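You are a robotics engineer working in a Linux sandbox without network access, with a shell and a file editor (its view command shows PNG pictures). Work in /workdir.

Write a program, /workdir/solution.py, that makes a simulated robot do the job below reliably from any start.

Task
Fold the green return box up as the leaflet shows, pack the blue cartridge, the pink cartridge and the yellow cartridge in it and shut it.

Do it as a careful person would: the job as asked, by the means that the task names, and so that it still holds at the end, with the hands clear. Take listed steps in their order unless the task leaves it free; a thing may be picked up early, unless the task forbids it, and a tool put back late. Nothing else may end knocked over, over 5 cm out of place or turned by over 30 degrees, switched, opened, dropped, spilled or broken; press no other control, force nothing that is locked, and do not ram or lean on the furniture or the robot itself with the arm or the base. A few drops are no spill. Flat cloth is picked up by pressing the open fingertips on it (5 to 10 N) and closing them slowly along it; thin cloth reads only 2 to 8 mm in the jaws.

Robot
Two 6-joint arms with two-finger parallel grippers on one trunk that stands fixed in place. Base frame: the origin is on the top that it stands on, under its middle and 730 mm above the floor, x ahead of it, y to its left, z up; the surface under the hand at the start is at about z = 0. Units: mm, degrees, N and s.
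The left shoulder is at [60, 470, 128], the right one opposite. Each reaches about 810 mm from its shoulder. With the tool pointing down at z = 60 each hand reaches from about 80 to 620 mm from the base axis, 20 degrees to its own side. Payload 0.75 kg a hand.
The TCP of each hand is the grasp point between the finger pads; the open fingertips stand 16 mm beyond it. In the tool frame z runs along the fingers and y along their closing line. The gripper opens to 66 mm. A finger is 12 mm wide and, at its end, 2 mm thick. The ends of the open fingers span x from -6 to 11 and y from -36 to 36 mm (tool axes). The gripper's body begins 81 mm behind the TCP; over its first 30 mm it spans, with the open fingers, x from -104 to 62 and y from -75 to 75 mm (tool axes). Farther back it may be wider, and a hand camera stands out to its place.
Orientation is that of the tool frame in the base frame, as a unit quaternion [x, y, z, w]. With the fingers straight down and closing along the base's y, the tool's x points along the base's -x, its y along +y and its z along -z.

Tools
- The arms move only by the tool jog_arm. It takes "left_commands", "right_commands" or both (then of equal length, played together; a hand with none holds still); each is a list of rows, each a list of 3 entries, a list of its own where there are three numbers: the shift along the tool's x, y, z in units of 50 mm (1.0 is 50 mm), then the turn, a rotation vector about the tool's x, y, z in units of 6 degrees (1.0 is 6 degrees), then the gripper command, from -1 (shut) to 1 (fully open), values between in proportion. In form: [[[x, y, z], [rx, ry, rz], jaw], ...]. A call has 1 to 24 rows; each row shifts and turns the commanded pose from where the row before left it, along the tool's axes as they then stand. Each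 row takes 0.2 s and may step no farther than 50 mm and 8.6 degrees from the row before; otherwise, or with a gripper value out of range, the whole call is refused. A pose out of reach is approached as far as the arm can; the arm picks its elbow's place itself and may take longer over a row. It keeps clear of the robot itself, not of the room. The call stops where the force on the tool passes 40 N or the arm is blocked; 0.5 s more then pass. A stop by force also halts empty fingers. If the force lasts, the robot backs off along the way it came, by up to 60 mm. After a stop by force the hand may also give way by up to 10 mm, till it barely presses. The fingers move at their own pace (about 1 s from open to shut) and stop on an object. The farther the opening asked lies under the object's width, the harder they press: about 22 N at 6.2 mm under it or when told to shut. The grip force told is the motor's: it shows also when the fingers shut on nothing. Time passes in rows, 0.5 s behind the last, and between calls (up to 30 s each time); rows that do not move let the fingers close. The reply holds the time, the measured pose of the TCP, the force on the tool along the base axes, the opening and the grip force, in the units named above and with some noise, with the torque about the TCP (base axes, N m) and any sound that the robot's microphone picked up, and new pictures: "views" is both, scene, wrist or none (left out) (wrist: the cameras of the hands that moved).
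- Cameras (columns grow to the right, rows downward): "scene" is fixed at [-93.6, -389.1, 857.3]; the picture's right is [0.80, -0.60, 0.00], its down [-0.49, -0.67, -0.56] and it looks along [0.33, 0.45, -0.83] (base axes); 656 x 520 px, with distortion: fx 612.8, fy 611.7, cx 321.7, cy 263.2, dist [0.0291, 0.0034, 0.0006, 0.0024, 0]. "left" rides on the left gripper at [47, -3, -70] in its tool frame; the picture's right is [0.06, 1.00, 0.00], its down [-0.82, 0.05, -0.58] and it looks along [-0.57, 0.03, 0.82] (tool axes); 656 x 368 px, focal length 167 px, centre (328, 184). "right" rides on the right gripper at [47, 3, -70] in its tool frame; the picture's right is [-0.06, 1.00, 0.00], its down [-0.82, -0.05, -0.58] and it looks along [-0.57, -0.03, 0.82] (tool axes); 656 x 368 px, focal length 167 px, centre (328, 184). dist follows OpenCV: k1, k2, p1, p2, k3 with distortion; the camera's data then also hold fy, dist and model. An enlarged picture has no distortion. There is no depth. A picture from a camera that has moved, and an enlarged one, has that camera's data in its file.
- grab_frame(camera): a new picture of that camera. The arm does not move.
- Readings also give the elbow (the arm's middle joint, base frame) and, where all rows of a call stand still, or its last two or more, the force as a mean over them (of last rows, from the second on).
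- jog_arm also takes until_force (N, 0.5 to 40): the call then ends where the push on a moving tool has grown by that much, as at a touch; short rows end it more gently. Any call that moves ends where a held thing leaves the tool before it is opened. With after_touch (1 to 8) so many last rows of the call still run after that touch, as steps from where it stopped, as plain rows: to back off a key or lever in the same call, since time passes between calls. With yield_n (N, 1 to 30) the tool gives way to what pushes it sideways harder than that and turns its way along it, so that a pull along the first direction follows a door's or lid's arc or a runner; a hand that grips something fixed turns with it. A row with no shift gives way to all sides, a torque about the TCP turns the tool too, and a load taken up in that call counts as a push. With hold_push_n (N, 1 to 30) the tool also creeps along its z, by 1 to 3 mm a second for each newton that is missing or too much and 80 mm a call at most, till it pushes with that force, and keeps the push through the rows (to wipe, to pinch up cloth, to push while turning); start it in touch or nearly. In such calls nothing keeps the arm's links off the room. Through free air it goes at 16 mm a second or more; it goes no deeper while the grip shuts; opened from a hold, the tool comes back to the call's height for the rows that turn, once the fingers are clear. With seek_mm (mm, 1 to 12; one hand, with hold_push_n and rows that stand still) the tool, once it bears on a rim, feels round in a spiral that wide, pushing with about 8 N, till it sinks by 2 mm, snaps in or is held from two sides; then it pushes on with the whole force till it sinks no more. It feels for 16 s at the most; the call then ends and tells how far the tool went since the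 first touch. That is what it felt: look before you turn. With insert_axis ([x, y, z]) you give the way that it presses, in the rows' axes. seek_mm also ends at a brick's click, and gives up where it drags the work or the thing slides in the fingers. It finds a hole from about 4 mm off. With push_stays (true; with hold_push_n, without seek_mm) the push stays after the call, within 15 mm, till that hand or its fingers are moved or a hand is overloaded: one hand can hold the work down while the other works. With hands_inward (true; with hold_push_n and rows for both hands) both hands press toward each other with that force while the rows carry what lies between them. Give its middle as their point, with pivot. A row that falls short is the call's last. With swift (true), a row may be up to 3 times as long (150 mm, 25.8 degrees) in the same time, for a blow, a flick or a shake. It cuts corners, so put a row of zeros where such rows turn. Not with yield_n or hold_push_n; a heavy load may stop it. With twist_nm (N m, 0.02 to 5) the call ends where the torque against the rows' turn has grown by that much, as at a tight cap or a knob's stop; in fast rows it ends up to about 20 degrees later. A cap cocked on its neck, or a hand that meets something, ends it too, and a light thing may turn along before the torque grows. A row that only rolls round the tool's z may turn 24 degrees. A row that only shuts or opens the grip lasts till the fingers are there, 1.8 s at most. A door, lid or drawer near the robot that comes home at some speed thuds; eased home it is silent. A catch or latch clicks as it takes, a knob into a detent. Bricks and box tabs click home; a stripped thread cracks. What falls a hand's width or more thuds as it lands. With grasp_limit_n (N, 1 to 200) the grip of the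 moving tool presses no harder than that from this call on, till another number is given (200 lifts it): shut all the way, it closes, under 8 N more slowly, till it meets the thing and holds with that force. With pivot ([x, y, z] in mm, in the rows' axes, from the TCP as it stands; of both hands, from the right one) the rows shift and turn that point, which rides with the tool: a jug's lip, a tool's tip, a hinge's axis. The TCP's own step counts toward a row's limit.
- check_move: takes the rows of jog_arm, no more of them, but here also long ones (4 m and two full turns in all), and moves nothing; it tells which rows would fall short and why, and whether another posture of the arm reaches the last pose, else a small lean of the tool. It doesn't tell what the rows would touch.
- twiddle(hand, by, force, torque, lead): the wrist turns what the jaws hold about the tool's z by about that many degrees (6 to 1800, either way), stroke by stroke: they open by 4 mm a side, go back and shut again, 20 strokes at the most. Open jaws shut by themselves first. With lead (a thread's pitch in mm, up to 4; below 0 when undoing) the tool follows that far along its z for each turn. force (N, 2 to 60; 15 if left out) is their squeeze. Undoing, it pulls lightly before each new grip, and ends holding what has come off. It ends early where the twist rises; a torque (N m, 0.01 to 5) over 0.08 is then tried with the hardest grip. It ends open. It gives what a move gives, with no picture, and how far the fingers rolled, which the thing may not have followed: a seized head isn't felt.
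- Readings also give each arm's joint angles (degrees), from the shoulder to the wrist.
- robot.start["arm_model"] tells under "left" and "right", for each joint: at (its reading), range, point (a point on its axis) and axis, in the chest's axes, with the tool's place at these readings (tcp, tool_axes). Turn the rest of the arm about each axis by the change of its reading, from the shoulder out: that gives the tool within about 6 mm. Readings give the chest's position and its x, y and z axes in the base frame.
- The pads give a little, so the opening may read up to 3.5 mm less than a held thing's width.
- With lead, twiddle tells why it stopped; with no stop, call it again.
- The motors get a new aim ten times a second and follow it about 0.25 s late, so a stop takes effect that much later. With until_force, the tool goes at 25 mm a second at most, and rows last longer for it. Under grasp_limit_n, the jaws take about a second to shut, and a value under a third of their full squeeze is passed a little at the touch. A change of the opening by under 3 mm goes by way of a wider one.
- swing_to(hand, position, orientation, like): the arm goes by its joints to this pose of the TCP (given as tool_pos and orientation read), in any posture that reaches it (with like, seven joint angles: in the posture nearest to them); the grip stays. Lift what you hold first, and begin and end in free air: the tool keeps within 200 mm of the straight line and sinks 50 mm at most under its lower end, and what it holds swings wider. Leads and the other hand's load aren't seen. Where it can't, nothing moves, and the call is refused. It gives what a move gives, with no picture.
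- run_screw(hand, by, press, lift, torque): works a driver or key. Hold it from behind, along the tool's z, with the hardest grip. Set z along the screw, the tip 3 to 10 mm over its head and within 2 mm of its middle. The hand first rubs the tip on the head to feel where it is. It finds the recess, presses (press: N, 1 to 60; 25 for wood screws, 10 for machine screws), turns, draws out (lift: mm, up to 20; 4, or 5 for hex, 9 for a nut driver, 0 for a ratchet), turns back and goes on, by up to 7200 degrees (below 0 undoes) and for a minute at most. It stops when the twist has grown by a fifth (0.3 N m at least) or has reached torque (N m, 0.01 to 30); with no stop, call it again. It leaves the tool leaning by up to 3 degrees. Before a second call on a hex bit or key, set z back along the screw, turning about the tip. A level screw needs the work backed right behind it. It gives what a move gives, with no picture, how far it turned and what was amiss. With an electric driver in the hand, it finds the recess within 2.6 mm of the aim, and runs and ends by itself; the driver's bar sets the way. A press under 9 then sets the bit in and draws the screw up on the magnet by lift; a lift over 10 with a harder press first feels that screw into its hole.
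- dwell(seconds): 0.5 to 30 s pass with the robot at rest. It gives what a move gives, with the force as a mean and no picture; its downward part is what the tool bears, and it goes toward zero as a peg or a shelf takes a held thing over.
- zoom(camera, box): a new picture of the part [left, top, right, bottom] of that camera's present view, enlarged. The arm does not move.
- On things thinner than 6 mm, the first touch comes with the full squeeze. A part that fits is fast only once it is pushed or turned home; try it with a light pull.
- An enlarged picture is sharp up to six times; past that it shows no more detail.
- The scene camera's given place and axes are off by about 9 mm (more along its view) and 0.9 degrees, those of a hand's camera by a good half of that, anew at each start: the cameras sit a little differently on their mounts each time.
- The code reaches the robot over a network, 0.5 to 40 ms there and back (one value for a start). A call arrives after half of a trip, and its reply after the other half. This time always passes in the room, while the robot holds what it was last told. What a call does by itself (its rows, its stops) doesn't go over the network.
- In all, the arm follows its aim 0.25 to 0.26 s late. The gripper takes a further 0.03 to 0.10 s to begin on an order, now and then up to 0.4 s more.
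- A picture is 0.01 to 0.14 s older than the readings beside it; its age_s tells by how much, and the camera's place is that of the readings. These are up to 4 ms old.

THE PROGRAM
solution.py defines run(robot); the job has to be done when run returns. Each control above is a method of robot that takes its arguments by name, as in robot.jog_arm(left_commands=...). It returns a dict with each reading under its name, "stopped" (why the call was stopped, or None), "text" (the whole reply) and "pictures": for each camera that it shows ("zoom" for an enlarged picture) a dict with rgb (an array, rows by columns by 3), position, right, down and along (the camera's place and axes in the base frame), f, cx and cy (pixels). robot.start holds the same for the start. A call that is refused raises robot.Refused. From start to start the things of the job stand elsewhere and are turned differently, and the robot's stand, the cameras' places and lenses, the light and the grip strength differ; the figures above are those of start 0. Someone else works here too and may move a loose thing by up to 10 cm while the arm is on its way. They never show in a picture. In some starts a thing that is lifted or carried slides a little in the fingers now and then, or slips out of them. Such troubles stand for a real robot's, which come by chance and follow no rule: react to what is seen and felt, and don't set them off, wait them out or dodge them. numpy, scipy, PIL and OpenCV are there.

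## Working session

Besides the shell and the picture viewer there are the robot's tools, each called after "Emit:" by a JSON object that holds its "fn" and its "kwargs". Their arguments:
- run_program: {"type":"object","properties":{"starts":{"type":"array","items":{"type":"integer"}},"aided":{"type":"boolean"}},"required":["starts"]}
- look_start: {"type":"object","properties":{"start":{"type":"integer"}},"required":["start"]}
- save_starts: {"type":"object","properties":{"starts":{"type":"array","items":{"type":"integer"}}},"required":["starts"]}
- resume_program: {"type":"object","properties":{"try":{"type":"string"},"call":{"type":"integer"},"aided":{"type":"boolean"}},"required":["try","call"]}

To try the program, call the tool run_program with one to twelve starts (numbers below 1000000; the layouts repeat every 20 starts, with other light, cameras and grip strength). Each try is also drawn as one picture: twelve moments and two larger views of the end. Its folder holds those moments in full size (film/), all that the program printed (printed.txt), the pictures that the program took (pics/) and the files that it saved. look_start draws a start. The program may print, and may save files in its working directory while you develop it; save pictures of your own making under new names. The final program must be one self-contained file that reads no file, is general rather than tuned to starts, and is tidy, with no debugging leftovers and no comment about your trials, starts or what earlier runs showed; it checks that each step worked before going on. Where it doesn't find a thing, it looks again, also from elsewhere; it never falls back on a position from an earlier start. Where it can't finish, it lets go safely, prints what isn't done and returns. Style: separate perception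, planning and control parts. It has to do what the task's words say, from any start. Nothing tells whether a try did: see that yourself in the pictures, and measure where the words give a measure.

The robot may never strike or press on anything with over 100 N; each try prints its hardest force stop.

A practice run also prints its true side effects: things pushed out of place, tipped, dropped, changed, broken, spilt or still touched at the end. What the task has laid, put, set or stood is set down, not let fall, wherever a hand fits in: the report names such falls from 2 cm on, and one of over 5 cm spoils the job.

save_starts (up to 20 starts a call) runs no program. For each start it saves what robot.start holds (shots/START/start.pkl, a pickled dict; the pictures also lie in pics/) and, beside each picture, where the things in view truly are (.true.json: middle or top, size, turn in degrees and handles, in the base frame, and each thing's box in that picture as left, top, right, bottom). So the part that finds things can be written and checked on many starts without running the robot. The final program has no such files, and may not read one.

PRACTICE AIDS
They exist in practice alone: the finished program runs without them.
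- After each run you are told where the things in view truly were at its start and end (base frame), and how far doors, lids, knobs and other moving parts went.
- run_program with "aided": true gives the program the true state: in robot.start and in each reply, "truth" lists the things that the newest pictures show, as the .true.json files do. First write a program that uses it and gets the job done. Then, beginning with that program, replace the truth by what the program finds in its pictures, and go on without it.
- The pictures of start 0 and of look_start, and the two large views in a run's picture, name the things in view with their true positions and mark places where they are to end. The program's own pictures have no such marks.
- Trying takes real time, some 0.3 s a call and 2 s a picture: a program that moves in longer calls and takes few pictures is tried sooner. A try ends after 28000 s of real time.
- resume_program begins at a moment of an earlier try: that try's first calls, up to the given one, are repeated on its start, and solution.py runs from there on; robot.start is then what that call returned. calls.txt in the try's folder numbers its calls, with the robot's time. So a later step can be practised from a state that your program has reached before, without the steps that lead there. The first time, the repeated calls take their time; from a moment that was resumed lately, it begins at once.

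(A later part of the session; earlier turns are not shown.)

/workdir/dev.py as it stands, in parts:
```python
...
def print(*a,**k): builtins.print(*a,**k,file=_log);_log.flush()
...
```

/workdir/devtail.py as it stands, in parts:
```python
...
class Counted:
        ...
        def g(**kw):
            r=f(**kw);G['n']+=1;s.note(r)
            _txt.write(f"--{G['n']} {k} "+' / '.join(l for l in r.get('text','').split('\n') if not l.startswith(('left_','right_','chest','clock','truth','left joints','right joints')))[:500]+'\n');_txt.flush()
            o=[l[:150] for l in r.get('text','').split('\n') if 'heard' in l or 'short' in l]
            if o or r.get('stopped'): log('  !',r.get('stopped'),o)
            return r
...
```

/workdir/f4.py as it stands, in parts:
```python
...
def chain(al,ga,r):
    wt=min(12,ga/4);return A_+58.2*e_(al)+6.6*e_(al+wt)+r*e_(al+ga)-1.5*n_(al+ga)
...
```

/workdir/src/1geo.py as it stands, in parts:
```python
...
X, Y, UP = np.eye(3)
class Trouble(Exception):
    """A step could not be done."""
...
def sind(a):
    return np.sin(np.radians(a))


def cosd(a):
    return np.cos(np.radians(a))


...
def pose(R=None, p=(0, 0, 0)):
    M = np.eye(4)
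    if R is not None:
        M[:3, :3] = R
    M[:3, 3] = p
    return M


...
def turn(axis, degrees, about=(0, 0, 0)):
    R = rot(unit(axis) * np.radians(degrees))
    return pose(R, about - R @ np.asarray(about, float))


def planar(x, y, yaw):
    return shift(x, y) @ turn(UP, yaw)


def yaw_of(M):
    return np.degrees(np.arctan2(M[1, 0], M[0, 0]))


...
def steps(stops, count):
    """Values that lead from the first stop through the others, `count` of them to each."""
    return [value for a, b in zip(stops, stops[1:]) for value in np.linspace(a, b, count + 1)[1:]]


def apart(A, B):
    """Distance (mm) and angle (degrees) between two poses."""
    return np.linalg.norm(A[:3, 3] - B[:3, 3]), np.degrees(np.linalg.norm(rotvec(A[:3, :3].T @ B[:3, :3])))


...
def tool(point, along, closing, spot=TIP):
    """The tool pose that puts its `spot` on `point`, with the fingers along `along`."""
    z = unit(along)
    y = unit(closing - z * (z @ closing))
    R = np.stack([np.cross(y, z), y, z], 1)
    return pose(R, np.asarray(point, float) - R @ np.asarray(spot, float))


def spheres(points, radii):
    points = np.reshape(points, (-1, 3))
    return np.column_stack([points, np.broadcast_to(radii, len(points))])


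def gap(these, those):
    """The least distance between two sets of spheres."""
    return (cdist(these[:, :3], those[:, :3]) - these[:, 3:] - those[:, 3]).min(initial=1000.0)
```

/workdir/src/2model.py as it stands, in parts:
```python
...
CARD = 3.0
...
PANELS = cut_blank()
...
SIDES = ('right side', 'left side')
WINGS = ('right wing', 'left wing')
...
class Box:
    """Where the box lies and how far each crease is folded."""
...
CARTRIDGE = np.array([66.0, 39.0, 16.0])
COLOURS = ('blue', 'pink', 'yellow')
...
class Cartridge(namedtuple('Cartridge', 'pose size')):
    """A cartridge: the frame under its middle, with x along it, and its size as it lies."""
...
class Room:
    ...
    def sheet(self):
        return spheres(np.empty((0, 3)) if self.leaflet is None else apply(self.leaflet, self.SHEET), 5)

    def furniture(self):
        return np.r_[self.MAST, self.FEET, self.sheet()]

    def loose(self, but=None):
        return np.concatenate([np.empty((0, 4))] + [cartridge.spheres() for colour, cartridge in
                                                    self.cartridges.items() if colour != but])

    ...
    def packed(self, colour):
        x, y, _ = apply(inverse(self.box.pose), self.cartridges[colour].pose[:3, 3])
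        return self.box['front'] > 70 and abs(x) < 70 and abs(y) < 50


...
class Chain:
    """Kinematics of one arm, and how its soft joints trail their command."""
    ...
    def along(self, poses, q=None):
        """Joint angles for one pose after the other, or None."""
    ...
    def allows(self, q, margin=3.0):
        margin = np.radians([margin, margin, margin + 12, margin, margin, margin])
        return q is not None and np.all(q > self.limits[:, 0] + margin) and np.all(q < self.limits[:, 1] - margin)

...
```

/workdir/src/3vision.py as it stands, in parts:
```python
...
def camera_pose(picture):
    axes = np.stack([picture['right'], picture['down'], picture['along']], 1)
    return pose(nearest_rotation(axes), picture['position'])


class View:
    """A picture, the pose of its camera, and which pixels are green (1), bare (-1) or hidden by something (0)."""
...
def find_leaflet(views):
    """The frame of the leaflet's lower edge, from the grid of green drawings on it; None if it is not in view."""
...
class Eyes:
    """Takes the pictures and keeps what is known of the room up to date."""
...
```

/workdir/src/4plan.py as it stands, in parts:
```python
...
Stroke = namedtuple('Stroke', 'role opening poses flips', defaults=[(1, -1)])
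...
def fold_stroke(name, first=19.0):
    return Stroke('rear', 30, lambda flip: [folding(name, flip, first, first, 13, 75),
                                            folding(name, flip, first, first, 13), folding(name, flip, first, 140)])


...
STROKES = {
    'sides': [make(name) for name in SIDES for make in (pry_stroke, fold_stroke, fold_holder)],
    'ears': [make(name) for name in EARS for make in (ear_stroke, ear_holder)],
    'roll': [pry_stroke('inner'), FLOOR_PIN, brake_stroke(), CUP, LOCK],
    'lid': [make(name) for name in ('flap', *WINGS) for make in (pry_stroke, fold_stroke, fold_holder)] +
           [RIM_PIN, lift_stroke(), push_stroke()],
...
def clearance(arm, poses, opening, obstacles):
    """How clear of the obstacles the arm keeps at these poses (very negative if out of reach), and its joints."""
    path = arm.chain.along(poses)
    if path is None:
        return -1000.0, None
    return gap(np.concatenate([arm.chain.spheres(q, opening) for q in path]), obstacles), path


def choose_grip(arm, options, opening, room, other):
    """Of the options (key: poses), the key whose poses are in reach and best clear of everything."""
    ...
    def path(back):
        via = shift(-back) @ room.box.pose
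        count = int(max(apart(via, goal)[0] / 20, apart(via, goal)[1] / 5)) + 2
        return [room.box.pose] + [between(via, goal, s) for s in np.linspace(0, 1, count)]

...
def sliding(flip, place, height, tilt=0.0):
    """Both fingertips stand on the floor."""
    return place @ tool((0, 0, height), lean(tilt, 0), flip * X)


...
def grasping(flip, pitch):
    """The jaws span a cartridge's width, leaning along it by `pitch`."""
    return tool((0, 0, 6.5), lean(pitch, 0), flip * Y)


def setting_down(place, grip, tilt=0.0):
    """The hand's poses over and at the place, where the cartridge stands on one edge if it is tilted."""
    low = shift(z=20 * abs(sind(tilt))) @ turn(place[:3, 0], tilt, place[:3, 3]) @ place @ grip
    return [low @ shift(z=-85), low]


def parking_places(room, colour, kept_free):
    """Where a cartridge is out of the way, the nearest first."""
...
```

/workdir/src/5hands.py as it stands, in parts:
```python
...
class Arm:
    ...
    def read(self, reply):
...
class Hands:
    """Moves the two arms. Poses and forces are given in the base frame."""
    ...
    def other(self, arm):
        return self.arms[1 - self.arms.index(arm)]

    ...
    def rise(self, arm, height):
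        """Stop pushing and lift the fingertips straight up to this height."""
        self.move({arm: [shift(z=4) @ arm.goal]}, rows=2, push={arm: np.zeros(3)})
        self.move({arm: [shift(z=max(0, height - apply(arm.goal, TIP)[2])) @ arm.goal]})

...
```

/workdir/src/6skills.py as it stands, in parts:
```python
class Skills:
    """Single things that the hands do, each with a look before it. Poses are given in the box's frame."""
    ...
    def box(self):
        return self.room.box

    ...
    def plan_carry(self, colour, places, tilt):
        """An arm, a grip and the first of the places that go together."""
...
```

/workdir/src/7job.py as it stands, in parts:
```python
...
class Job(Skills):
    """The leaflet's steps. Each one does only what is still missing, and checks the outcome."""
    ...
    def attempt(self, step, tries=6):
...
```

```bash
cd /workdir && wc -l src/*.py && cat > mock.py <<'E'
import pickle,json,glob,time,sys,traceback
src=''.join(l for f in sorted(glob.glob('src/[1-7]*.py')) for l in open(f) if '# DEV' not in l or 'TROUBLE' in l)
open('/tmp/mocksrc.py','w').write(src);exec(compile(src,'/tmp/mocksrc.py','exec'))
np.set_printoptions(precision=0,suppress=True,linewidth=200)
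Chain.COMPLIANCE=Chain.COMPLIANCE*0;Chain.FRICTION=Chain.FRICTION*1e-3;Chain.FRICTION_PER_NM=Chain.FRICTION*0
def log(*a): print('   ',*a)
def where(): return '<'.join(f'{f.name}:{f.lineno}' for f in traceback.extract_tb(sys.exc_info()[2])[::-1][:5])
class Rb:
    Refused=KeyError
    def __init__(s,st): s.start=st;s.rows=0;s.calls=0;s.pics=0
def send(s,commands,**o):
    s.robot.calls+=1;s.robot.rows+=len(next(iter(commands.values())))+2.5
    for a,p in commands.items():
        a.command=a.reading=p[-1];a.measured=a.q.copy();a.squeeze=9
        a.width=a.opening if a.opening else (37 if any(f.name=='carry' for f in traceback.extract_stack()) else 1)
def wait(s,t): s.robot.rows+=5*t
Hands.send=send;Hands.wait=wait
def press(s,a,f,t=0): a.push=-f*UP;s.clicks+=f==28;s.clicks+=f==28;s.robot.rows+=12;return True
Hands.press=press
def look(s,arms,r=None): s.robot.pics+=1+len(arms);return []
Eyes.look=look
def view(s,*a,**k): s.robot.pics+=1
Eyes.view=view;Eyes.find_all=lambda s,v:None;Eyes.find_cartridge=lambda s,c,v,t:True;Eyes.shoot=lambda s,a=None:view(s) or True;Eyes.end_batch=lambda s:True
_c=Skills.carry
def carry(s,c,p,t=0): _c(s,c,p,t);O.append(f'{c[0]}{s.room.cartridges[c].pose[:2,3]}' if not s.room.packed(c) else c[0])
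Skills.carry=carry
_d=Skills.drag
def drag(s,g): _d(s,g);O.append(f'drag{g[:2,3]}{yaw_of(g):.0f}')
Skills.drag=drag
_l=Skills.look_from
def lf(s,*a):
    r=_l(s,*a)
    if not r: O.append('x'+a[0].hand[0])
    return r
Skills.look_from=lf
for s in sys.argv[1:]:
    T={t['name']:t for f in glob.glob(f'shots/{s}/pics/*.true.json') for t in json.load(open(f))['things']}
    st=pickle.load(open(f'shots/{s}/start.pkl','rb'));t0=time.time();rb=Rb(st);j=Job(rb);O=[]
    t=T['green return box'];j.room.box=Box(planar(*t['centre'][:2],t['yaw']))
    j.room.leaflet=find_leaflet([View(p,camera_pose(p)) for p in st['pictures'].values()])
    for c in COLOURS: t=T[c+' cartridge'];j.room.cartridges[c]=Cartridge(planar(*t['centre'][:2],t['yaw']),CARTRIDGE)
    for i,(n,f) in enumerate(j.steps()):
        try: j.attempt(f,2)
        except Trouble as e: O.append(f'STOP {n}');break
        O.append(f'|{i}')
    print(s,' '.join(O),f'sim {rb.rows*.2:.0f}s calls {rb.calls} pics {rb.pics} cpu {time.time()-t0:.0f}',flush=True)
E
timeout 500 python mock.py 13 0 6 2>&1 | tail -30
```

```text
  133 src/1geo.py
  267 src/2model.py
  422 src/3vision.py
  340 src/4plan.py
  193 src/5hands.py
  486 src/6skills.py
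  162 src/7job.py
 2003 total
13 |0 b[ 410. -245.] drag[230.  85.]-12 xr |1 |2 |3 |4 |5 drag[220. -55.]0 |6 |7 b p y |8 |9 sim 1013s calls 400 pics 211 cpu 12
0 xr |0 drag[230.  85.]-12 xr |1 |2 |3 y[ 410. -315.] |4 |5 drag[220. -55.]0 |6 |7 b p y |8 |9 sim 999s calls 398 pics 207 cpu 12
    TROUBLE the left arm cannot reach there joints_along:1228<move:1296<rise:1342<drag:1510<drag:28
    TROUBLE the right arm cannot reach there joints_along:1228<move:1296<go:1371<pry:1604<fold_up:1896
6 |0 b[ 450. -280.] p[ 450. -385.] y[   0. -245.] xl |1 |2 |3 |4 |5 drag[220.  55.]180 |6 |7 b p y |8 |9 sim 1147s calls 440 pics 218 cpu 20
```

```bash
cd /workdir && cat > t8.py <<'E'
import sys;sys.argv=sys.argv[:1]
exec(open('mock.py').read())
st=pickle.load(open('shots/13/start.pkl','rb'));j=Job(Rb(st));l,r=j.hands.arms;j.roles={'rear':l,'front':r}
j.room.leaflet=planar(420,150,0);j.room.box=Box(np.eye(4))
for ph,P in(('sides',(200,85,0)),('ears',(200,85,0)),('roll',(200,85,0)),('sides',(220,85,0)),('ears',(220,85,0)),('roll',(220,85,0)),('lid',(205,-55,0)),('lid',(220,-55,0))):
    o=[]
    for s in STROKES[ph]:
        c=[clearance(j.roles[s.role],[planar(*P)@M for M in s.poses(f)],s.opening,j.room.furniture()) for f in s.flips]
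        o.append('/'.join('x' if p is None else f'{v:.0f}({np.degrees(np.abs(np.array(p)[:,5]).max()):.0f})' for v,p in c))
    print(ph,P,'  '.join(o))
print(np.degrees(l.chain.limits).T)
E
python t8.py; sed -n 1600,1605p /tmp/mocksrc.py
```

```text
sides (200, 85, 0) 61(34)/x  18(45)/17(142)  52(41)  x/33(43)  x/-17(18)  91(48)
ears (200, 85, 0) 96(133)/x  90(64)  x/x  90(64)  96(142)/x  108(108)  -8(171)/x  108(108)
roll (200, 85, 0) 59(109)/90(74)  134(33)/x  90(75)/x  95(74)/x  90(164)/91(16)
sides (220, 85, 0) 42(36)/x  0(47)/-0(140)  71(45)  x/49(44)  x/1(15)  110(51)
ears (220, 85, 0) 78(131)/x  108(67)  x/x  108(67)  78(141)/x  121(108)  x/x  121(108)
roll (220, 85, 0) 76(112)/110(72)  116(30)/x  110(73)/x  114(72)/x  110(162)/111(18)
lid (205, -55, 0) 138(74)/97(118)  121(36)/112(164)  78(38)  65(37)/x  23(48)/24(138)  58(36)  x/58(48)  x/18(17)  96(43)  135(48)/133(161)  121(71)/68(147)  96(61)/x
lid (220, -55, 0) 124(73)/107(121)  128(33)/117(167)  93(41)  52(38)/x  10(49)/11(137)  72(39)  84(170)/71(48)  x/29(15)  111(45)  142(46)/140(161)  135(69)/83(150)  107(59)/x
[[-175. -104.    2. -175. -105. -175.]
 [ 175.   70.  178.  175.  126.  175.]]

        def jaws(height, angle):
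            return prying(name, flip, pry_spot(name) + UP * height, angle, stroke.opening)

        self.go(arm, jaws(22, -6), step=12, free=True)
        self.go(arm, jaws(arm.ground + 11, -6), step=3, free=True)
```

```bash
cd /workdir && cat > ed.py <<'E'
import glob,sys
def R(a,b,n=1):
    fs=[f for f in sorted(glob.glob('/workdir/src/[1-7]*.py')) if a in open(f).read()]
    c=sum(open(f).read().count(a) for f in fs)
    if c!=n: print('!! count',c,'for',a[:70]);return
    for f in fs: s=open(f).read();open(f,'w').write(s.replace(a,b))
def B(start,end,new):
    fs=[f for f in sorted(glob.glob('/workdir/src/[1-7]*.py')) if start in open(f).read()]
    if len(fs)!=1: print('!! files',len(fs),start);return
    s=open(fs[0]).read();i=s.index(start);j=s.index(end,i+1) if end else len(s);open(fs[0],'w').write(s[:i]+new+s[j:])
E
python - <<'E'
from ed import *
R("for z, angle in ((70, 0), (3, 0), (3, 40))","for z, angle in ((70, 0), (8, -6), (3, 40))")
R("def folding(name,",'''def fold_grip(name):
    """How far the hand leans outward while it folds this panel, and its opening."""
    return (10, 66) if name in SIDES else (15, 30) if name in WINGS else (25, 30)


def folding(name,''')
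R("panel, tilt = PANELS[name], 25 if name == 'flap' else 15","panel, (tilt, opening) = PANELS[name], fold_grip(name)")
R("(2.5, 16 * flip, 16 - bite)","(2.5, (opening / 2 + 1) * flip, 16 - bite)")
R("(2.5, 15 * flip, 16)","(2.5, opening / 2 * flip, 16)")
B("def fold_stroke","def fold_holder",'''def fold_stroke(name, first=17.0):
    return Stroke('rear', fold_grip(name)[1], lambda flip: [
        folding(name, flip, first, first, 13, 75), folding(name, flip, first, first, 13), folding(name, flip, first, 140)])


''')
B("    radial = ear.out * cosd(angle)","def ear_stroke",'''    radial, across = (ear.out * cosd(a) + inward * sind(a) for a in (angle, np.clip(angle, 3, 157)))
    return tool(ear.hinge + upward * height + 40 * radial, -upward, flip * np.cross(across, upward))


''')
R("def along(self, poses, q=None):","def along(self, poses, q=None, margin=2.0):")
R("if not self.allows(path[-1]):","if not self.allows(path[-1], margin):")
R("def allows(self, q, margin=3.0):","def allows(self, q, margin=2.0):")
R("    path = arm.chain.along(poses)\n","    path = arm.chain.along(poses, margin=6)\n")
R("[sliding(flip, place, CARD) for place in places])","[sliding(flip, place, CARD) for place in places] + [sliding(flip, places[-1], 100)])")
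R("        self.hands.rise(arm, 110)\n        self.look()","        self.hands.rise(arm, 100)\n        self.look()")
R("gap(option.spheres(), room.loose(but=colour)) > 35","gap(option.spheres(), room.loose(but=colour)) > 24")
R("product((410, 450, 490, 0), range(-420, 421, 35), (0, 90))","product((410, 450, 490, 0), range(-455, 456, 35), (0, 90))")
E
python t8.py | head -6; (timeout 550 python mock.py $(seq 0 9) > v/m1.txt 2>&1 &  timeout 550 python mock.py $(seq 10 19) > v/m2.txt 2>&1; wait); cat v/m1.txt v/m2.txt | cut -c1-230
```

```text
sides (200, 85, 0) 50(39)/x  42(42)/42(147)  52(41)  x/20(43)  x/8(9)  91(48)
ears (200, 85, 0) 94(125)/x  90(64)  55(165)/x  90(64)  93(134)/x  108(108)  -9(163)/x  108(108)
roll (200, 85, 0) 59(112)/90(74)  134(33)/x  90(75)/x  95(74)/x  90(164)/91(16)
sides (220, 85, 0) 32(41)/x  25(43)/25(145)  71(45)  x/39(44)  x/27(10)  110(51)
ears (220, 85, 0) 76(123)/x  108(67)  69(168)/67(167)  108(67)  76(133)/x  121(108)  10(165)/x  121(108)
roll (220, 85, 0) 76(115)/110(72)  116(30)/x  110(73)/x  114(72)/x  110(162)/111(18)
0 xr |0 drag[230.  85.]0 xr |1 |2 |3 y[ 450. -105.] |4 |5 drag[220. -55.]0 |6 |7 b p y |8 |9 sim 989s calls 398 pics 207 cpu 10
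1 xr |0 p[ 410. -105.] y[ 410. -175.] drag[230.  85.]0 xr |1 |2 |3 b[ 410. -245.] |4 |5 drag[220. -55.]0 |6 |7 b p y |8 |9 sim 1033s calls 421 pics 216 cpu 11
2 xr |0 p[ 410. -175.] drag[245.  55.]0 xr |1 |2 |3 b[ 410. -245.] |4 |5 drag[220. -55.]0 |6 |7 b p y |8 |9 sim 1038s calls 410 pics 213 cpu 14
3 xr |0 b[ 410. -175.] p[ 410. -245.] drag[215.  55.]0 xr |1 |2 |3 y[ 410. -315.] |4 |5 drag[205. -25.]0 |6 |7 b p y |8 |9 sim 1076s calls 420 pics 217 cpu 27
4 xr |0 b[ 410. -140.] p[ 410. -210.] y[ 410. -280.] drag[245.  55.]0 xr |1 |2 |3 |4 |5 drag[220. -55.]0 |6 |7 b p y |8 |9 sim 1055s calls 421 pics 216 cpu 15
5 xr |0 b[450.  -0.] p[450. 105.] drag[245.  55.]0 xr |1 |2 |3 |4 |5 drag[220. -55.]0 |6 |7 b p y |8 |9 sim 1048s calls 411 pics 208 cpu 16
6 |0 b[ 450. -245.] p[ 450. -315.] y[ 410. -385.] drag[245. -55.]180 |1 |2 |3 |4 |5 drag[220.  55.]180 |6 |7 b p y |8 |9 sim 1110s calls 428 pics 216 cpu 18
7 xr |0 b[ 450. -140.] y[ 410. -245.] drag[245.  55.]0 xr |1 |2 |3 p[ 410. -315.] |4 |5 drag[220. -55.]0 |6 |7 b p y |8 |9 sim 1051s calls 421 pics 216 cpu 14
8 |0 b[ 410. -105.] drag[230.  85.]0 xr |1 |2 |3 |4 |5 p[410. -35.] drag[220. -55.]0 |6 |7 b p y |8 |9 sim 1020s calls 410 pics 220 cpu 12
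9 |0 b[ 410. -140.] drag[245.  55.]0 xr |1 |2 |3 y[ 410. -210.] |4 |5 drag[220. -55.]0 |6 |7 b p y |8 |9 sim 1040s calls 411 pics 214 cpu 14
10 xr xr |0 p[410. -70.] y[ 410. -140.] drag[185.  85.]12 xr |1 drag[200.  85.]0 drag[170. 145.]12 |2 drag[200.  85.]0 drag[200.  85.]12 |3 |4 |5 drag[130. -55.]-12 drag[190. -55.]12 drag[220. -55.]0 |6 |7 b p y |8 |9 sim 1213s ca
11 xr |0 b[ 490. -105.] p[ 490. -175.] drag[245.  55.]0 xr |1 |2 |3 |4 |5 drag[220. -55.]0 |6 |7 b p y |8 |9 sim 1039s calls 410 pics 213 cpu 15
12 xr |0 b[ 410. -140.] p[ 410. -210.] drag[230.  55.]0 xr |1 |2 |3 |4 |5 drag[205. -25.]0 |6 |7 b p y |8 |9 sim 1035s calls 410 pics 213 cpu 25
13 |0 b[ 410. -245.] drag[230.  85.]0 xr |1 |2 |3 |4 |5 drag[220. -55.]0 |6 |7 b p y |8 |9 sim 1010s calls 400 pics 211 cpu 10
14 xr |0 drag[230.  85.]0 xr |1 |2 |3 b[ 410. -210.] |4 |5 drag[220. -55.]0 |6 |7 b p y |8 |9 sim 995s calls 398 pics 207 cpu 10
15 xr xr xr xr |0 y[ 410. -210.] drag[185.  85.]12 xr |1 drag[155. 175.]0 |2 drag[170.  85.]0 b[ 410. -315.] p[ 410. -385.] drag[170. -35.]12 |3 |4 |5 drag[130.  65.]-12 drag[190. -55.]0 drag[190. -25.]12 |6 drag[190. -55.]0 |7 b 
    TROUBLE the pink cartridge is out of reach plan_carry:1550<carry:1555<carry:25<clear_away:1534<slide:1483
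    TROUBLE the pink cartridge is out of reach plan_carry:1550<carry:1555<carry:25<clear_away:1534<slide:1483
16 xr |0 STOP lay the blank ready sim 71s calls 18 pics 17 cpu 56
17 xr |0 b[ 410. -175.] p[ 410. -245.] drag[230.  85.]0 xr |1 |2 |3 |4 |5 drag[220. -55.]0 |6 |7 b p y |8 |9 sim 1023s calls 410 pics 213 cpu 11
18 xr |0 b[ 410. -105.] y[ 410. -175.] drag[230.  85.]0 xr |1 |2 |3 p[ 410. -245.] |4 |5 drag[220. -55.]0 |6 |7 b p y |8 |9 sim 1045s calls 421 pics 216 cpu 12
19 xr |0 p[ 410. -245.] drag[230.  85.]0 xr |1 |2 |3 b[ 410. -315.] |4 |5 drag[220. -55.]0 |6 |7 b p y |8 |9 sim 1019s calls 410 pics 213 cpu 11
```

```bash
cd /workdir && python - <<'E'
from ed import *
B("def parking_places",None,'''def parking_places(room, colour, kept_free):
    """Where a cartridge is out of the way: first the places beside the strip in which the box is worked on."""
    cartridge, obstacles = room.cartridges[colour], np.r_[room.furniture(), room.box.spheres(), kept_free]
    options = [cartridge._replace(pose=planar(x, y, yaw)) for x, y, yaw in
               product(range(35, 500, 35), range(-455, 400, 35), (0, 90))]
    options = [option.pose for option in options if gap(option.spheres(), room.sheet()) > 40 and
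               gap(option.spheres(), room.loose(but=colour)) > 24 and gap(option.spheres(), obstacles) > 22]
    return sorted(options, key=lambda place: apart(place, cartridge.pose)[0] + 600 * (place[0, 3] < 400) +
                  600 * (50 < place[0, 3] < 370))


''')
R("self.carry(colour, [option.pose for option in parking_places(self.room, colour, zone)])","self.carry(colour, parking_places(self.room, colour, zone))")
B("    def plan_carry","    def carry(",'''    def plan_carry(self, colour, places, tilt):
        """An arm, its grip, and its poses over and at the first of the places that it can serve."""
        lying, furniture = self.room.cartridges[colour].pose, self.room.furniture()

        def best(arm, options, opening):
            options = {key: poses for key, poses in options.items() if clearance(arm, poses, opening, furniture)[0] > 8}
            return choose_grip(arm, options, opening, self.room, self.hands.other(arm)) if options else None

        for pitches, role in product(((0,), (20, -20), (35, -35)), ('front', 'rear')):
            arm = self.roles[role]
            key = best(arm, {key: setting_down(lying, grasping(*key)) for key in product((1, -1), pitches)}, 60)
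            for place in places if key else ():
                ends = {way: setting_down(place @ turn(UP, 90 - 90 * way), grasping(*key), tilt * way) for way in (1, -1)}
                way = np.linalg.norm(place[:3, 3] - arm.chain.shoulder) < 720 and best(arm, ends, 45)
                if way:
                    return arm, grasping(*key), ends[way]
        raise Trouble(f'the {colour} cartridge is out of reach')

''')
E
timeout 550 python mock.py 16 6 13 | cut -c1-230; ./build "CHEAT=True;TRIES=dict(tries=3)"
```

```text
16 xr |0 p[385. 350.] y[ 420. -105.] drag[245.  55.]0 xr |1 |2 |3 |4 |5 drag[220. -55.]0 |6 |7 b p y |8 |9 sim 1067s calls 412 pics 211 cpu 17
6 |0 b[420. 315.] p[ 455. -210.] y[ 420. -315.] drag[245. -55.]180 |1 |2 |3 |4 |5 drag[220.  55.]180 |6 |7 b p y |8 |9 sim 1101s calls 426 pics 217 cpu 17
13 |0 b[ 420. -245.] drag[230.  85.]0 xr |1 |2 |3 |4 |5 drag[220. -55.]0 |6 |7 b p y |8 |9 sim 1010s calls 400 pics 211 cpu 11
```

Emit:
{"fn": "run_program", "kwargs": {"starts": [13,1], "aided": true}}

```text
start 13: the program ran to its end; ended at 1653 s after 1192 calls; force stops 1, the hardest at 40 N; side effects: none; picture: runs/064_start13/film.png
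truly, at the start (base frame, mm): green return box middle [295.0, 174.0, 2.0], turned -7.0 degrees; blue cartridge middle [189.0, -112.0, 8.0], turned 153.0 degrees; green return box inside top [295.0, 176.0, 3.0], turned -7.0 degrees; pink cartridge middle [448.0, -62.0, 8.0], turned 85.0 degrees; yellow cartridge middle [424.0, -152.0, 8.0], turned 16.0 degrees; green return box right side middle [404.0, 160.0, 2.0], turned to -0.0 degrees (shut 90.0, open 0.0); green return box right front ear middle [393.0, 73.0, 2.0], turned to -0.0 degrees (shut 90.0, open 0.0); green return box right back ear middle [415.0, 247.0, 2.0], turned to 0.0 degrees (shut 90.0, open 0.0); green return box front wall middle [283.0, 84.0, 2.0], turned to -0.0 degrees (shut 90.0, open 0.0); green return box back wall middle [306.0, 264.0, 2.0], turned to -0.0 degrees (shut 90.0, open 0.0); green return box wall top middle [279.0, 52.0, 2.0], turned to -0.0 degrees (shut 90.0, open 0.0); green return box inner wall middle [275.0, 20.0, 2.0], turned to -0.0 degrees (shut 90.0, open 0.0); green return box right lid wing middle [414.0, 340.0, 2.0], turned to 0.0 degrees (shut 90.0, open 0.0); green return box lid middle [316.0, 349.0, 2.0], turned to -0.0 degrees (shut 90.0, open 0.0); leaflet middle [598.0, 319.0, 133.0], turned -88.0 degrees; green return box left side middle [185.0, 187.0, 2.0], turned to -0.0 degrees (shut 90.0, open 0.0)
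truly, at the end (base frame, mm): green return box middle [234.0, -81.0, 2.0], turned 1.0 degrees; blue cartridge middle [191.0, -77.0, 11.0], turned 94.0 degrees; green return box inside top [234.0, -79.0, 3.0], turned 1.0 degrees; pink cartridge middle [282.0, -79.0, 11.0], turned 90.0 degrees; yellow cartridge middle [238.0, -76.0, 11.0], turned 91.0 degrees; green return box wall top middle [235.0, -139.0, 59.0], turned to 94.4 degrees (shut 90.0, open 0.0); green return box front wall middle [235.0, -143.0, 31.0], turned to 89.5 degrees (shut 90.0, open 0.0); guide post middle [269.0, 691.0, 43.0], turned 90.0 degrees; green return box inner wall middle [235.0, -136.0, 30.0], turned to 84.9 degrees (shut 90.0, open 0.0); guide post middle [221.0, 691.0, 43.0], turned 90.0 degrees; green return box left front ear middle [183.0, -140.0, 31.0], turned to 89.6 degrees (shut 90.0, open 0.0); leaflet middle [598.0, 319.0, 133.0], turned -88.0 degrees; guide post middle [269.0, 739.0, 43.0], turned 90.0 degrees; guide post middle [221.0, 739.0, 43.0], turned 90.0 degrees; wing nut middle [335.0, 715.0, 12.0], turned -90.0 degrees; green return box lid flap middle [234.0, -24.0, 165.0], turned to 62.3 degrees (shut 90.0, open 0.0)
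truly, parts that move: green return box right side turns from 90 (shut) to 0 (open) degrees: -0 at the start, -0 to 148.3 on the way, 89.7 at the end; green return box right front ear turns from 90 (shut) to 0 (open) degrees: -0 at the start, -33.7 to 148.7 on the way, 89.6 at the end; green return box right back ear turns from 90 (shut) to 0 (open) degrees: 0 at the start, -33.6 to 159.1 on the way, 89.5 at the end; green return box front wall turns from 90 (shut) to 0 (open) degrees: -0 at the start, -0.2 to 90.6 on the way, 89.5 at the end; green return box back wall turns from 90 (shut) to 0 (open) degrees: -0 at the start, -0.6 to 90.5 on the way, 50.2 at the end; green return box wall top turns from 90 (shut) to 0 (open) degrees: -0 at the start, -0.2 to 96.9 on the way, 94.4 at the end; green return box inner wall turns from 90 (shut) to 0 (open) degrees: -0 at the start, -0.1 to 108.7 on the way, 84.9 at the end; green return box right lid wing turns from 90 (shut) to 0 (open) degrees: 0 at the start, 0 to 158.7 on the way, 91.6 at the end
Stopped shut the lid the box does not show as expected

start 1: the program ran to its end; ended at 1470 s after 1061 calls; force stops 2, the hardest at 47 N; side effects: none; picture: runs/064_start1/film.png
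truly, at the start (base frame, mm): green return box middle [263.0, 135.0, 2.0], turned 17.0 degrees; blue cartridge middle [178.0, -237.0, 8.0], turned 156.0 degrees; green return box inside top [263.0, 136.0, 3.0], turned 17.0 degrees; pink cartridge middle [350.0, -104.0, 8.0], turned 66.0 degrees; yellow cartridge middle [184.0, -110.0, 8.0], turned -118.0 degrees; green return box right front ear middle [395.0, 84.0, 2.0], turned to -0.0 degrees (shut 90.0, open 0.0); green return box right side middle [369.0, 168.0, 2.0], turned to -0.0 degrees (shut 90.0, open 0.0); green return box front wall middle [290.0, 48.0, 2.0], turned to -0.0 degrees (shut 90.0, open 0.0); green return box wall top middle [300.0, 17.0, 2.0], turned to -0.0 degrees (shut 90.0, open 0.0); green return box inner wall middle [309.0, -13.0, 2.0], turned to -0.0 degrees (shut 90.0, open 0.0); green return box right back ear middle [343.0, 251.0, 2.0], turned to 0.0 degrees (shut 90.0, open 0.0); green return box back wall middle [236.0, 221.0, 2.0], turned to -0.0 degrees (shut 90.0, open 0.0); green return box left front ear middle [184.0, 18.0, 2.0], turned to -0.0 degrees (shut 90.0, open 0.0); green return box left side middle [158.0, 102.0, 2.0], turned to -0.0 degrees (shut 90.0, open 0.0); leaflet middle [605.0, 168.0, 133.0], turned -93.0 degrees; green return box left back ear middle [132.0, 185.0, 2.0], turned to 0.0 degrees (shut 90.0, open 0.0)
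truly, at the end (base frame, mm): green return box middle [222.0, -64.0, 2.0], turned 2.0 degrees; blue cartridge middle [409.0, -247.0, 8.0], turned 180.0 degrees; green return box inside top [222.0, -62.0, 3.0], turned 2.0 degrees; pink cartridge middle [407.0, -109.0, 8.0], turned 3.0 degrees; yellow cartridge middle [409.0, -174.0, 8.0], turned -178.0 degrees; guide post middle [269.0, 591.0, 43.0], turned 90.0 degrees; guide post middle [221.0, 591.0, 43.0], turned 90.0 degrees; guide post middle [269.0, 639.0, 43.0], turned 90.0 degrees; guide post middle [221.0, 639.0, 43.0], turned 90.0 degrees; wing nut middle [335.0, 615.0, 12.0], turned -90.0 degrees; green return box lid flap middle [212.0, 176.0, 25.0], turned to 70.9 degrees (shut 90.0, open 0.0); wing nut middle [390.0, 615.0, 12.0], turned -90.0 degrees; green return box wall top middle [225.0, -122.0, 60.0], turned to 88.6 degrees (shut 90.0, open 0.0); green return box front wall middle [225.0, -126.0, 31.0], turned to 89.5 degrees (shut 90.0, open 0.0); bale marker middle [450.0, 615.0, 9.0], turned -90.0 degrees; green return box right front ear middle [277.0, -120.0, 31.0], turned to 89.6 degrees (shut 90.0, open 0.0)
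truly, parts that move: green return box right front ear turns from 90 (shut) to 0 (open) degrees: -0 at the start, -28 to 140.4 on the way, 89.6 at the end; green return box right side turns from 90 (shut) to 0 (open) degrees: -0 at the start, -0.1 to 147.2 on the way, 89.1 at the end; green return box front wall turns from 90 (shut) to 0 (open) degrees: -0 at the start, -0.1 to 91.8 on the way, 89.5 at the end; green return box wall top turns from 90 (shut) to 0 (open) degrees: -0 at the start, -0.4 to 93.2 on the way, 88.6 at the end; green return box inner wall turns from 90 (shut) to 0 (open) degrees: -0 at the start, -0.1 to 108.5 on the way, 90.7 at the end; green return box right back ear turns from 90 (shut) to 0 (open) degrees: 0 at the start, -27.9 to 157.4 on the way, 90.9 at the end; green return box back wall turns from 90 (shut) to 0 (open) degrees: -0 at the start, -1.3 to 1 on the way, -0 at the end; green return box left front ear turns from 90 (shut) to 0 (open) degrees: -0 at the start, -6.5 to 146.9 on the way, 89.6 at the end
Stopped fold the lid's wings and flap in a move fell short
```

```bash
cd /workdir; cut -c1-330 runs/064_start13/log.txt | sed 's/  */ /g; s/\[ /[/g'
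```

```text
#0 cart blue 1.3 [202. -102.] 16.0 d [12.9 9.5] 3.4
#0 cart pink 2.1 [463. -43.] 16.0 d [15.4 18.7] -4.4
#0 cart yellow 5.2 [435. -126.] 16.0 d [10.8 25.7] 8.3
#3 cart blue 1.2 [202. -103.] 16.0 d [12.8 9.2] 2.8
#3 cart pink 0.8 [465. -45.] 16.0 d [17.1 16.8] 0.3
#3 cart yellow 0.9 [443. -136.] 16.0 d [18.5 16. ] 0.5
#34 calib True s495 l291 l372 l332 l204 l265 r321 r259 r309 r351 r253 s500 [0.5 0.4 0.4 0.4 0.4 0.3 0.4 0.4 0.5 0.3 0.2 0.5] [-8. 1.6 2.1 -0.2 0.8 -1. ] [0.1 -0.3 0.4 -0.9 -0.3 1.5 0.4 1.2 12.7 0.2 0.2 0.1] [-0. 0.4 -0.8 -0.1 1. -2.7 -5.8 7.1 -1.8 -0.3 0.1 -0.1] [-0.1 2.9] -0.2
#35 cart blue 1.4 [188. -109.] 16.0 d [-0.9 2.8] 1.7
#35 cart pink 0.9 [449. -58.] 16.0 d [0.5 3.6] -0.6
#35 cart yellow 1.0 [425. -148.] 16.0 d [1.2 4.2] -0.6
#35 CK0 find the things clock 69 real 93 T[295 174 -7] 
#36 cart blue 0.9 [188. -109.] 16.0 d [-1.3 2.7] 0.1
#39 cart blue 1.0 [188. -110.] 16.0 d [-1.5 1.5] -0.1
#59 cart blue 0.8 [421. -245.] 16.0 d [2. 2.6] -0.1
#63 look3 605/104 d[-0.4 2.1 -0.2] 
#82 look3 390/223 d[0.5 2.9 -0.5] 
#86 look3 388/249 d[-0.1 3.1 -0.4] CHEAT
#92 look3 586/117 d[0.5 2.7 -0.5] 
#96 look3 576/109 d[0.7 3.1 -0.5] CHEAT
#115 look3 292/320 d[-1.3 0.6 0.3] 
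#119 look3 342/281 d[-0.3 1.9 -0.5] 
#125 look3 594/97 d[0.1 2.2 -0.6] 
#129 look3 576/113 d[0.0 2.0 -0.6] 
#148 look3 289/325 d[-0.7 1.2 0.3] 
#152 look3 293/317 d[-0.7 1.0 -0.0] 
#158 look3 600/99 d[0.2 2.6 -0.0] 
#162 look3 568/120 d[0.2 2.4 -0.0] 
#181 look3 291/317 d[-1.1 1.0 -0.2] 
#185 look3 288/317 d[-0.8 0.6 -0.1] 
#191 look3 583/103 d[-0.1 2.1 -0.0] 
#195 look3 563/128 d[0.0 1.9 -0.1] 
#216 look3 299/292 d[-0.7 0.6 -0.2] 
#220 look3 370/224 d[-0.4 3.0 0.1] 
#226 look3 577/108 d[0.1 2.2 0.1] 
#226 TROUBLE the box does not follow the hand slide:1490<set_stage:1473<lay_out:1900<attempt:1871
#238 look2 733/65 d[-0.1 2.9 0.2] 
#241 look2 570/107 d[-0.0 2.1 0.1] 
#257 look2 284/295 d[-0.7 0.7 -0.0] 
#260 look2 284/292 d[-0.5 1.1 0.1] 
#265 look2 574/90 d[0.4 2.8 0.1] 
#268 look2 564/101 d[0.4 2.6 0.1] 
#292 look2 311/277 d[-0.4 1.7 -0.7] 
#295 look2 295/313 d[-0.9 0.4 0.1] 
#300 look2 583/114 d[-0.2 2.9 0.2] 
#351 calib True s493 l279 l340 l340 l204 l283 l333 l298 l288 l214 r282 r295 r309 r338 r361 r290 r276 r297 s491 [0.5 0.4 0.5 0.4 0.5 0.6 0.3 0.4 0.4 0.3 0.3 0.5 0.5 0.4 0.4 0.4 0.5 0.5 0.4 0.3 0.5 0.5 0.3 0.4 0.4 0.3 0.5 0.6 0.6 0.4 0.5] [-8.2 -0.1 0.7 -0.2 0.8 -0.9] [0.4 0.3 -0.1 -1.1 -0.1 1.9 1.6 1.2 12.7 0.2 0. -0.1]
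#351 CK1 lay the blank ready clock 440 real 696 T[229 82 -2] 
#354 look2 675/73 d[-0.9 2.0 0.3] 
#368 pry right side 1 table -0.8 card 2.3 angle -2.0 width 56.8 54.2 11.8
#374 look2 573/61 d[-1.4 0.5 0.3] RS18/18
#377 look2 572/81 d[-0.9 0.9 0.2] 
#389 pry left side -1 table 0.7 card 2.8 angle -1.0 width 58.9 50.8 0.1
#395 look2 504/64 d[-0.6 1.2 -0.4] LS8/8
#395 TROUBLE the left side has not come up pry:1644<fold_up:1920<fold_sides:1925<attempt:1871
#402 look2 669/61 d[-0.7 1.8 -0.4] 
#405 look2 542/74 d[-0.9 1.3 -0.4] 
#420 pry left side -1 table 0.5 card 2.8 angle -1.4 width 57.2 54.2 10.3
#426 look2 480/67 d[0.2 1.6 -0.3] LS26/25
#429 look2 607/70 d[0.2 1.8 -0.3] 
#434 look3 637/73 d[0.3 1.9 -0.4] 
#448 fold right side 150 [-0.7 0.6 -0.6] T[231 81 -1] RS146 RBE-26 RFE-26 LS25
#453 look3 643/232 d[0.1 1.9 -0.4] RS88/88 RBE-16/-15 RFE-15/-16
#459 look2 634/73 d[-0.3 1.4 -0.3] 
#464 look3 741/86 d[0.2 1.6 -0.3] 
#480 fold left side 150 [-0.6 0.1 -0.1] T[235 81 -2] RS88 RBE-15 RFE-15 LS147 LBE-29 LFE-29
#485 look3 565/268 d[-0.2 2.0 -0.0] LS87/87 LBE-13/-12 LFE-12/-12
#487 CK2 fold the side walls up clock 651 real 1039 T[235 81 -2] RS88 RBE-15 RFE-15 LS87 LBE-12 LFE-12
#491 look2 792/111 d[-0.1 2.1 0.0] RBE-15/-15
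#496 look3 906/167 d[-0.1 2.3 0.0] 
#509 ear right back ear 164 2.7 [2.3 -1.2 -0.7] T[236 83 -2] RS87 RBE159 RFE-15 LS87 LBE-12 LFE-12
#516 look3 756/194 d[-0.9 1.5 -0.0] RBE92/91
#522 look3 847/212 d[-0.7 1.6 -0.1] LBE-12/-12
#527 look3 848/218 d[-0.8 1.8 -0.1] 
#538 ear left back ear 164 2.2 [-4.8 -2.7 -0.1] T[236 86 -2] RS88 RFE-15 LS87 LBE156 LFE-12
#545 look3 732/359 d[-0.4 1.1 0.0] LBE93/92
#551 look3 881/144 d[0.2 2.1 -0.1] 
#567 look3 548/173 d[-0.1 2.5 -0.5] 
#571 look3 588/224 d[-0.3 2.5 -0.4] 
#577 look3 849/171 d[-0.6 2.6 -0.3] 
#581 look2 786/258 d[-0.8 2.0 -0.4] RFE-16/-15
#586 look3 1021/310 d[-0.9 2.0 -0.4] 
#601 ear right front ear 145 2.3 [-6.2 5.6 -2. ] T[204 80 -2] RFE148 LS86 LBE92 LFE-12
#608 look3 670/209 d[-0.9 1.7 0.2] RFE88/87
#614 look2 674/133 d[-1.1 0.9 0.3] 
#632 look2 461/113 d[-0.3 1.6 -0.6] 
#635 look2 475/83 d[-0.7 1.0 -0.1] 
#640 look2 725/100 d[-0.5 1.5 -0.0] 
#644 look2 598/482 d[-0.3 1.8 -0.1] LFE-12/-12
#649 look3 789/393 d[-0.2 2.2 -0.1] 
#661 ear left front ear 145 3.0 [-1.8 4. -0.4] T[231 52 0] RFE87 LBE92 LFE146
#668 look3 566/214 d[-0.2 2.0 0.0] LFE86/86
#670 CK3 turn the ears in clock 902 real 1447 T[231 52 0] RS88 RFE87 LS88 LBE92 LFE86
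#675 look3 740/89 d[-0.4 1.4 0.0] 
#689 pry inner -1 table 0.9 card 3.6 angle -2.3 width 54.5 53.3 12.4
#696 look3 676/83 d[-0.2 0.9 0.1] IW17/18
#700 look3 942/112 d[0.1 1.2 0.1] 
#706 look3 863/139 d[0.2 1.2 0.1] 
#723 brake 2.5 [-2.4 3.2 -4.7] T[231 56 0] FW10 WT94 IW13 RS86 RFE87 LS85 LFE86
#730 look3 488/365 d[-0.6 0.5 -0.6] FW13/14 WT56/55 IW17/16
#738 raised [-1.6 3.4 -0.3] T[231 56 0] FW87 WT67 IW23 RS86 LS85 LFE92
#746 cupped 24.0 [1. 0.2 -2.5] T[231 57 -1] WT97 IW62
#753 squeezed 8.4 [0.7 0.3 2.8] T[230 58 0] WT71 IW109
#756 CK4 roll the front wall over the ears clock 1027 real 1648 T[230 58 0] WT78 IW101
#760 look3 419/129 d[-0.1 1.3 -0.2] 
#768 ! None ['heard: click, click']
#771 lock [61.9 61.9] 2 T[230 58 0] 
#773 CK5 lock the front wall clock 1044 real 1670 T[230 58 0] 
#778 look2 466/137 d[-0.5 0.9 -0.2] 
#797 look2 281/75 d[0.2 2.0 0.4] 
#800 look2 284/81 d[-0.2 1.6 0.1] 
#805 look2 428/65 d[-0.8 1.5 0.1] 
#808 look2 494/98 d[-0.8 0.8 0.1] 
#822 pry flap 1 table 0.0 card 2.4 angle -1.8 width 46.4 46.4 18.7
#828 look2 478/86 d[-1.0 0.9 -0.0] LF20/19
#831 look2 608/79 d[-0.9 1.5 -0.0] 
#836 look3 676/130 d[-0.9 1.5 -0.1] 
#849 fold flap 120 [-1. -0.1 -0.1] T[226 -58 0] LF116
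#854 look3 452/234 d[-0.7 1.5 -0.0] LF70/68
#860 look2 677/112 d[-1.1 1.6 -0.0] 
#871 ! stopped in row 1 (left hand): the force on the tool passed its limit at 40 N (the readings are from after the stop); the commanded pose is now the measured one []
#871 TROUBLE stopped in row 1 (left hand): the force on the tool passed its limit at 40 N (the readings are from after the stop); the commanded pose is now the measured one send:1282<grip:1356<pry:1630<fold_up:1920<fold_lid_parts:1959
#879 look2 554/131 d[-1.1 1.4 -0.1] 
#882 look2 665/116 d[-0.7 2.4 -0.2] 
#891 pry right wing 1 table -0.9 card 2.1 angle -2.0 width 48.5 47.1 17.6
#897 look2 571/170 d[0.2 2.1 -0.3] RLW22/21
#900 look2 629/130 d[-0.1 2.1 -0.4] 
#916 pry left wing -1 table 0.7 card 2.7 angle -1.4 width 48.6 46.8 17.3
#922 look2 557/148 d[-1.0 1.6 0.1] LLW19/20
#925 look2 644/91 d[-0.6 2.3 0.2] 
#931 look3 663/128 d[-0.7 2.1 0.2] 
#948 fold right wing 158 [1.5 0.4 0.5] T[228 -62 2] LF68 RLW158 LLW20
#953 look3 586/228 d[-0.9 2.2 -0.4] RLW92/92
#959 look2 627/123 d[-1.4 1.8 -0.3] 
#964 look3 701/152 d[-1.5 1.8 -0.5] 
#978 fold left wing 158 [-1.8 -1. 1. ] T[228 -62 2] LF68 RLW92 LLW160
#983 look3 555/204 d[-0.8 1.3 -0.3] LLW95/95
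#985 CK6 fold the lid's wings and flap in clock 1346 real 2038 T[228 -60 2] LF68 RLW92 LLW95
#989 look2 619/211 d[-1.2 1.1 -0.4] 
#994 look3 719/273 d[-1.4 1.2 -0.4] 
#1005 lifted 2.2 [0.5 -0.2 -1.6] T[228 -59 2] WT93 IW86 L10 LF52 RLW92 LLW95
#1012 look3 795/136 d[-1.2 2.2 -0.1] BW20/20 L0/2 LF60/60
#1019 look3 787/234 d[-0.7 1.9 -0.0] 
#1024 look3 710/240 d[-0.4 2.0 0.1] FW82/90
#1033 pushed [0.8 -0.4 -3. ] T[232 -63 1] WT94 IW85 BW20 L8 LF66 RLW92 LLW95
#1038 look3 622/122 d[-0.6 2.9 0.1] BW41/20 L5/1
#1040 CK7 raise the back wall clock 1435 real 2154 T[232 -63 1] WT94 IW85 BW20 LF66 RLW92 LLW95
#1044 look3 628/446 d[-0.5 0.2 -0.4] BW34/20 L8/1
#1045 cart blue 6.7 [444. -242.] 16.0 d [25.4 6.2] -86.2
#1048 cart blue 1.1 [421. -245.] 16.0 d [1.5 3.2] -0.5
#1050 cart blue 0.8 [420. -246.] 16.0 d [0.5 1.8] -0.4
#1066 cart blue 0.9 [184. -57.] 16.0 d [-3.6 2.3] -0.5
#1069 look2 525/213 d[-1.2 -0.3 -0.0] L7/1
#1070 cart pink 5.1 [451. -69.] 39.0 d [3.2 -7.2] -3.3
#1072 cart pink 0.9 [448. -59.] 16.0 d [0.2 2.7] -0.6
#1074 cart pink 1.0 [446. -61.] 16.0 d [-1.7 0.9] -0.3
#1093 cart pink 0.9 [274. -58.] 16.0 d [-1.6 2.3] 0.1
#1096 look2 572/302 d[-1.2 1.3 0.1] 
#1097 cart yellow 5.6 [439. -147.] 16.0 d [14.8 4.9] 5.8
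#1099 cart yellow 0.9 [425. -149.] 16.0 d [0.6 3. ] -0.5
#1101 cart yellow 0.8 [424. -150.] 16.0 d [-0.3 1.8] -0.3
#1124 cart yellow 0.9 [233. -56.] 16.0 d [-2. 2.3] -0.6
#1128 look2 585/324 d[-1.2 1.4 0.2] 
#1128 cart blue 1.0 [186. -57.] 16.0 d [-1.8 2.2] -0.5
#1128 cart pink 1.2 [280. -57.] 16.0 d [0. 3.3] -0.3
#1128 cart yellow 0.9 [234. -54.] 16.0 d [-0.8 3.7] 0.4
#1128 CK8 pack the cartridges clock 1548 real 2289 T[232 -63 1] WT94 IW85 BW43 LF66 RLW92 LLW95
#1132 look2 530/165 d[-1.1 2.2 0.2] 
#1137 look3 638/241 d[-0.9 3.2 0.2] CHEAT
#1146 pushed [0.8 0.5 -4.8] T[232 -63 1] WT94 IW85 L49 LF66 RLW92 LLW95
#1151 look3 266/341 d[-0.6 2.2 0.2] L48/48
#1154 tuck (56, 60) [-1.8 3.6 4.5] [-0.3 -1. -12.4] T[232 -66 1] WT94 IW85 L49 LF87 RLW92 LLW95
#1155 tuck (64.5, 69) [-5.5 5.9 4.9] [-4.5 -1.5 -22.9] T[237 -71 1] WT94 IW85 L49 LF88 RLW92 LLW95
#1156 tuck (73, 77) [-7.8 7.9 5. ] [-7.5 0.6 -32.8] T[240 -76 0] WT94 IW85 L49 LF88 RLW92 LLW95
#1161 shut [69.1 69. ] T[235 -77 -1] WT94 IW85 BW88 L85 LF47 RLW92 LLW94
#1171 look2 286/346 d[-0.9 1.1 -0.1] BW95/89 L80/49 LF86/56
#1171 TROUBLE the lid has not stayed shut shut:1997<attempt:1871
#1180 look2 95/626 NOFIT d[-0.0 1.2 -0.1] BW95/50
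#1180 TROUBLE the box does not show as expected look:818<look:1428<inspect:1443<attempt:1870
#1188 look2 96/652 NOFIT d[-0.3 0.8 -1.1] BW94/50 LF56/62
#1188 TROUBLE the box does not show as expected look:818<look:1428<inspect:1443<attempt:1870
#1192 STOPPED shut the lid the box does not show as expected
```

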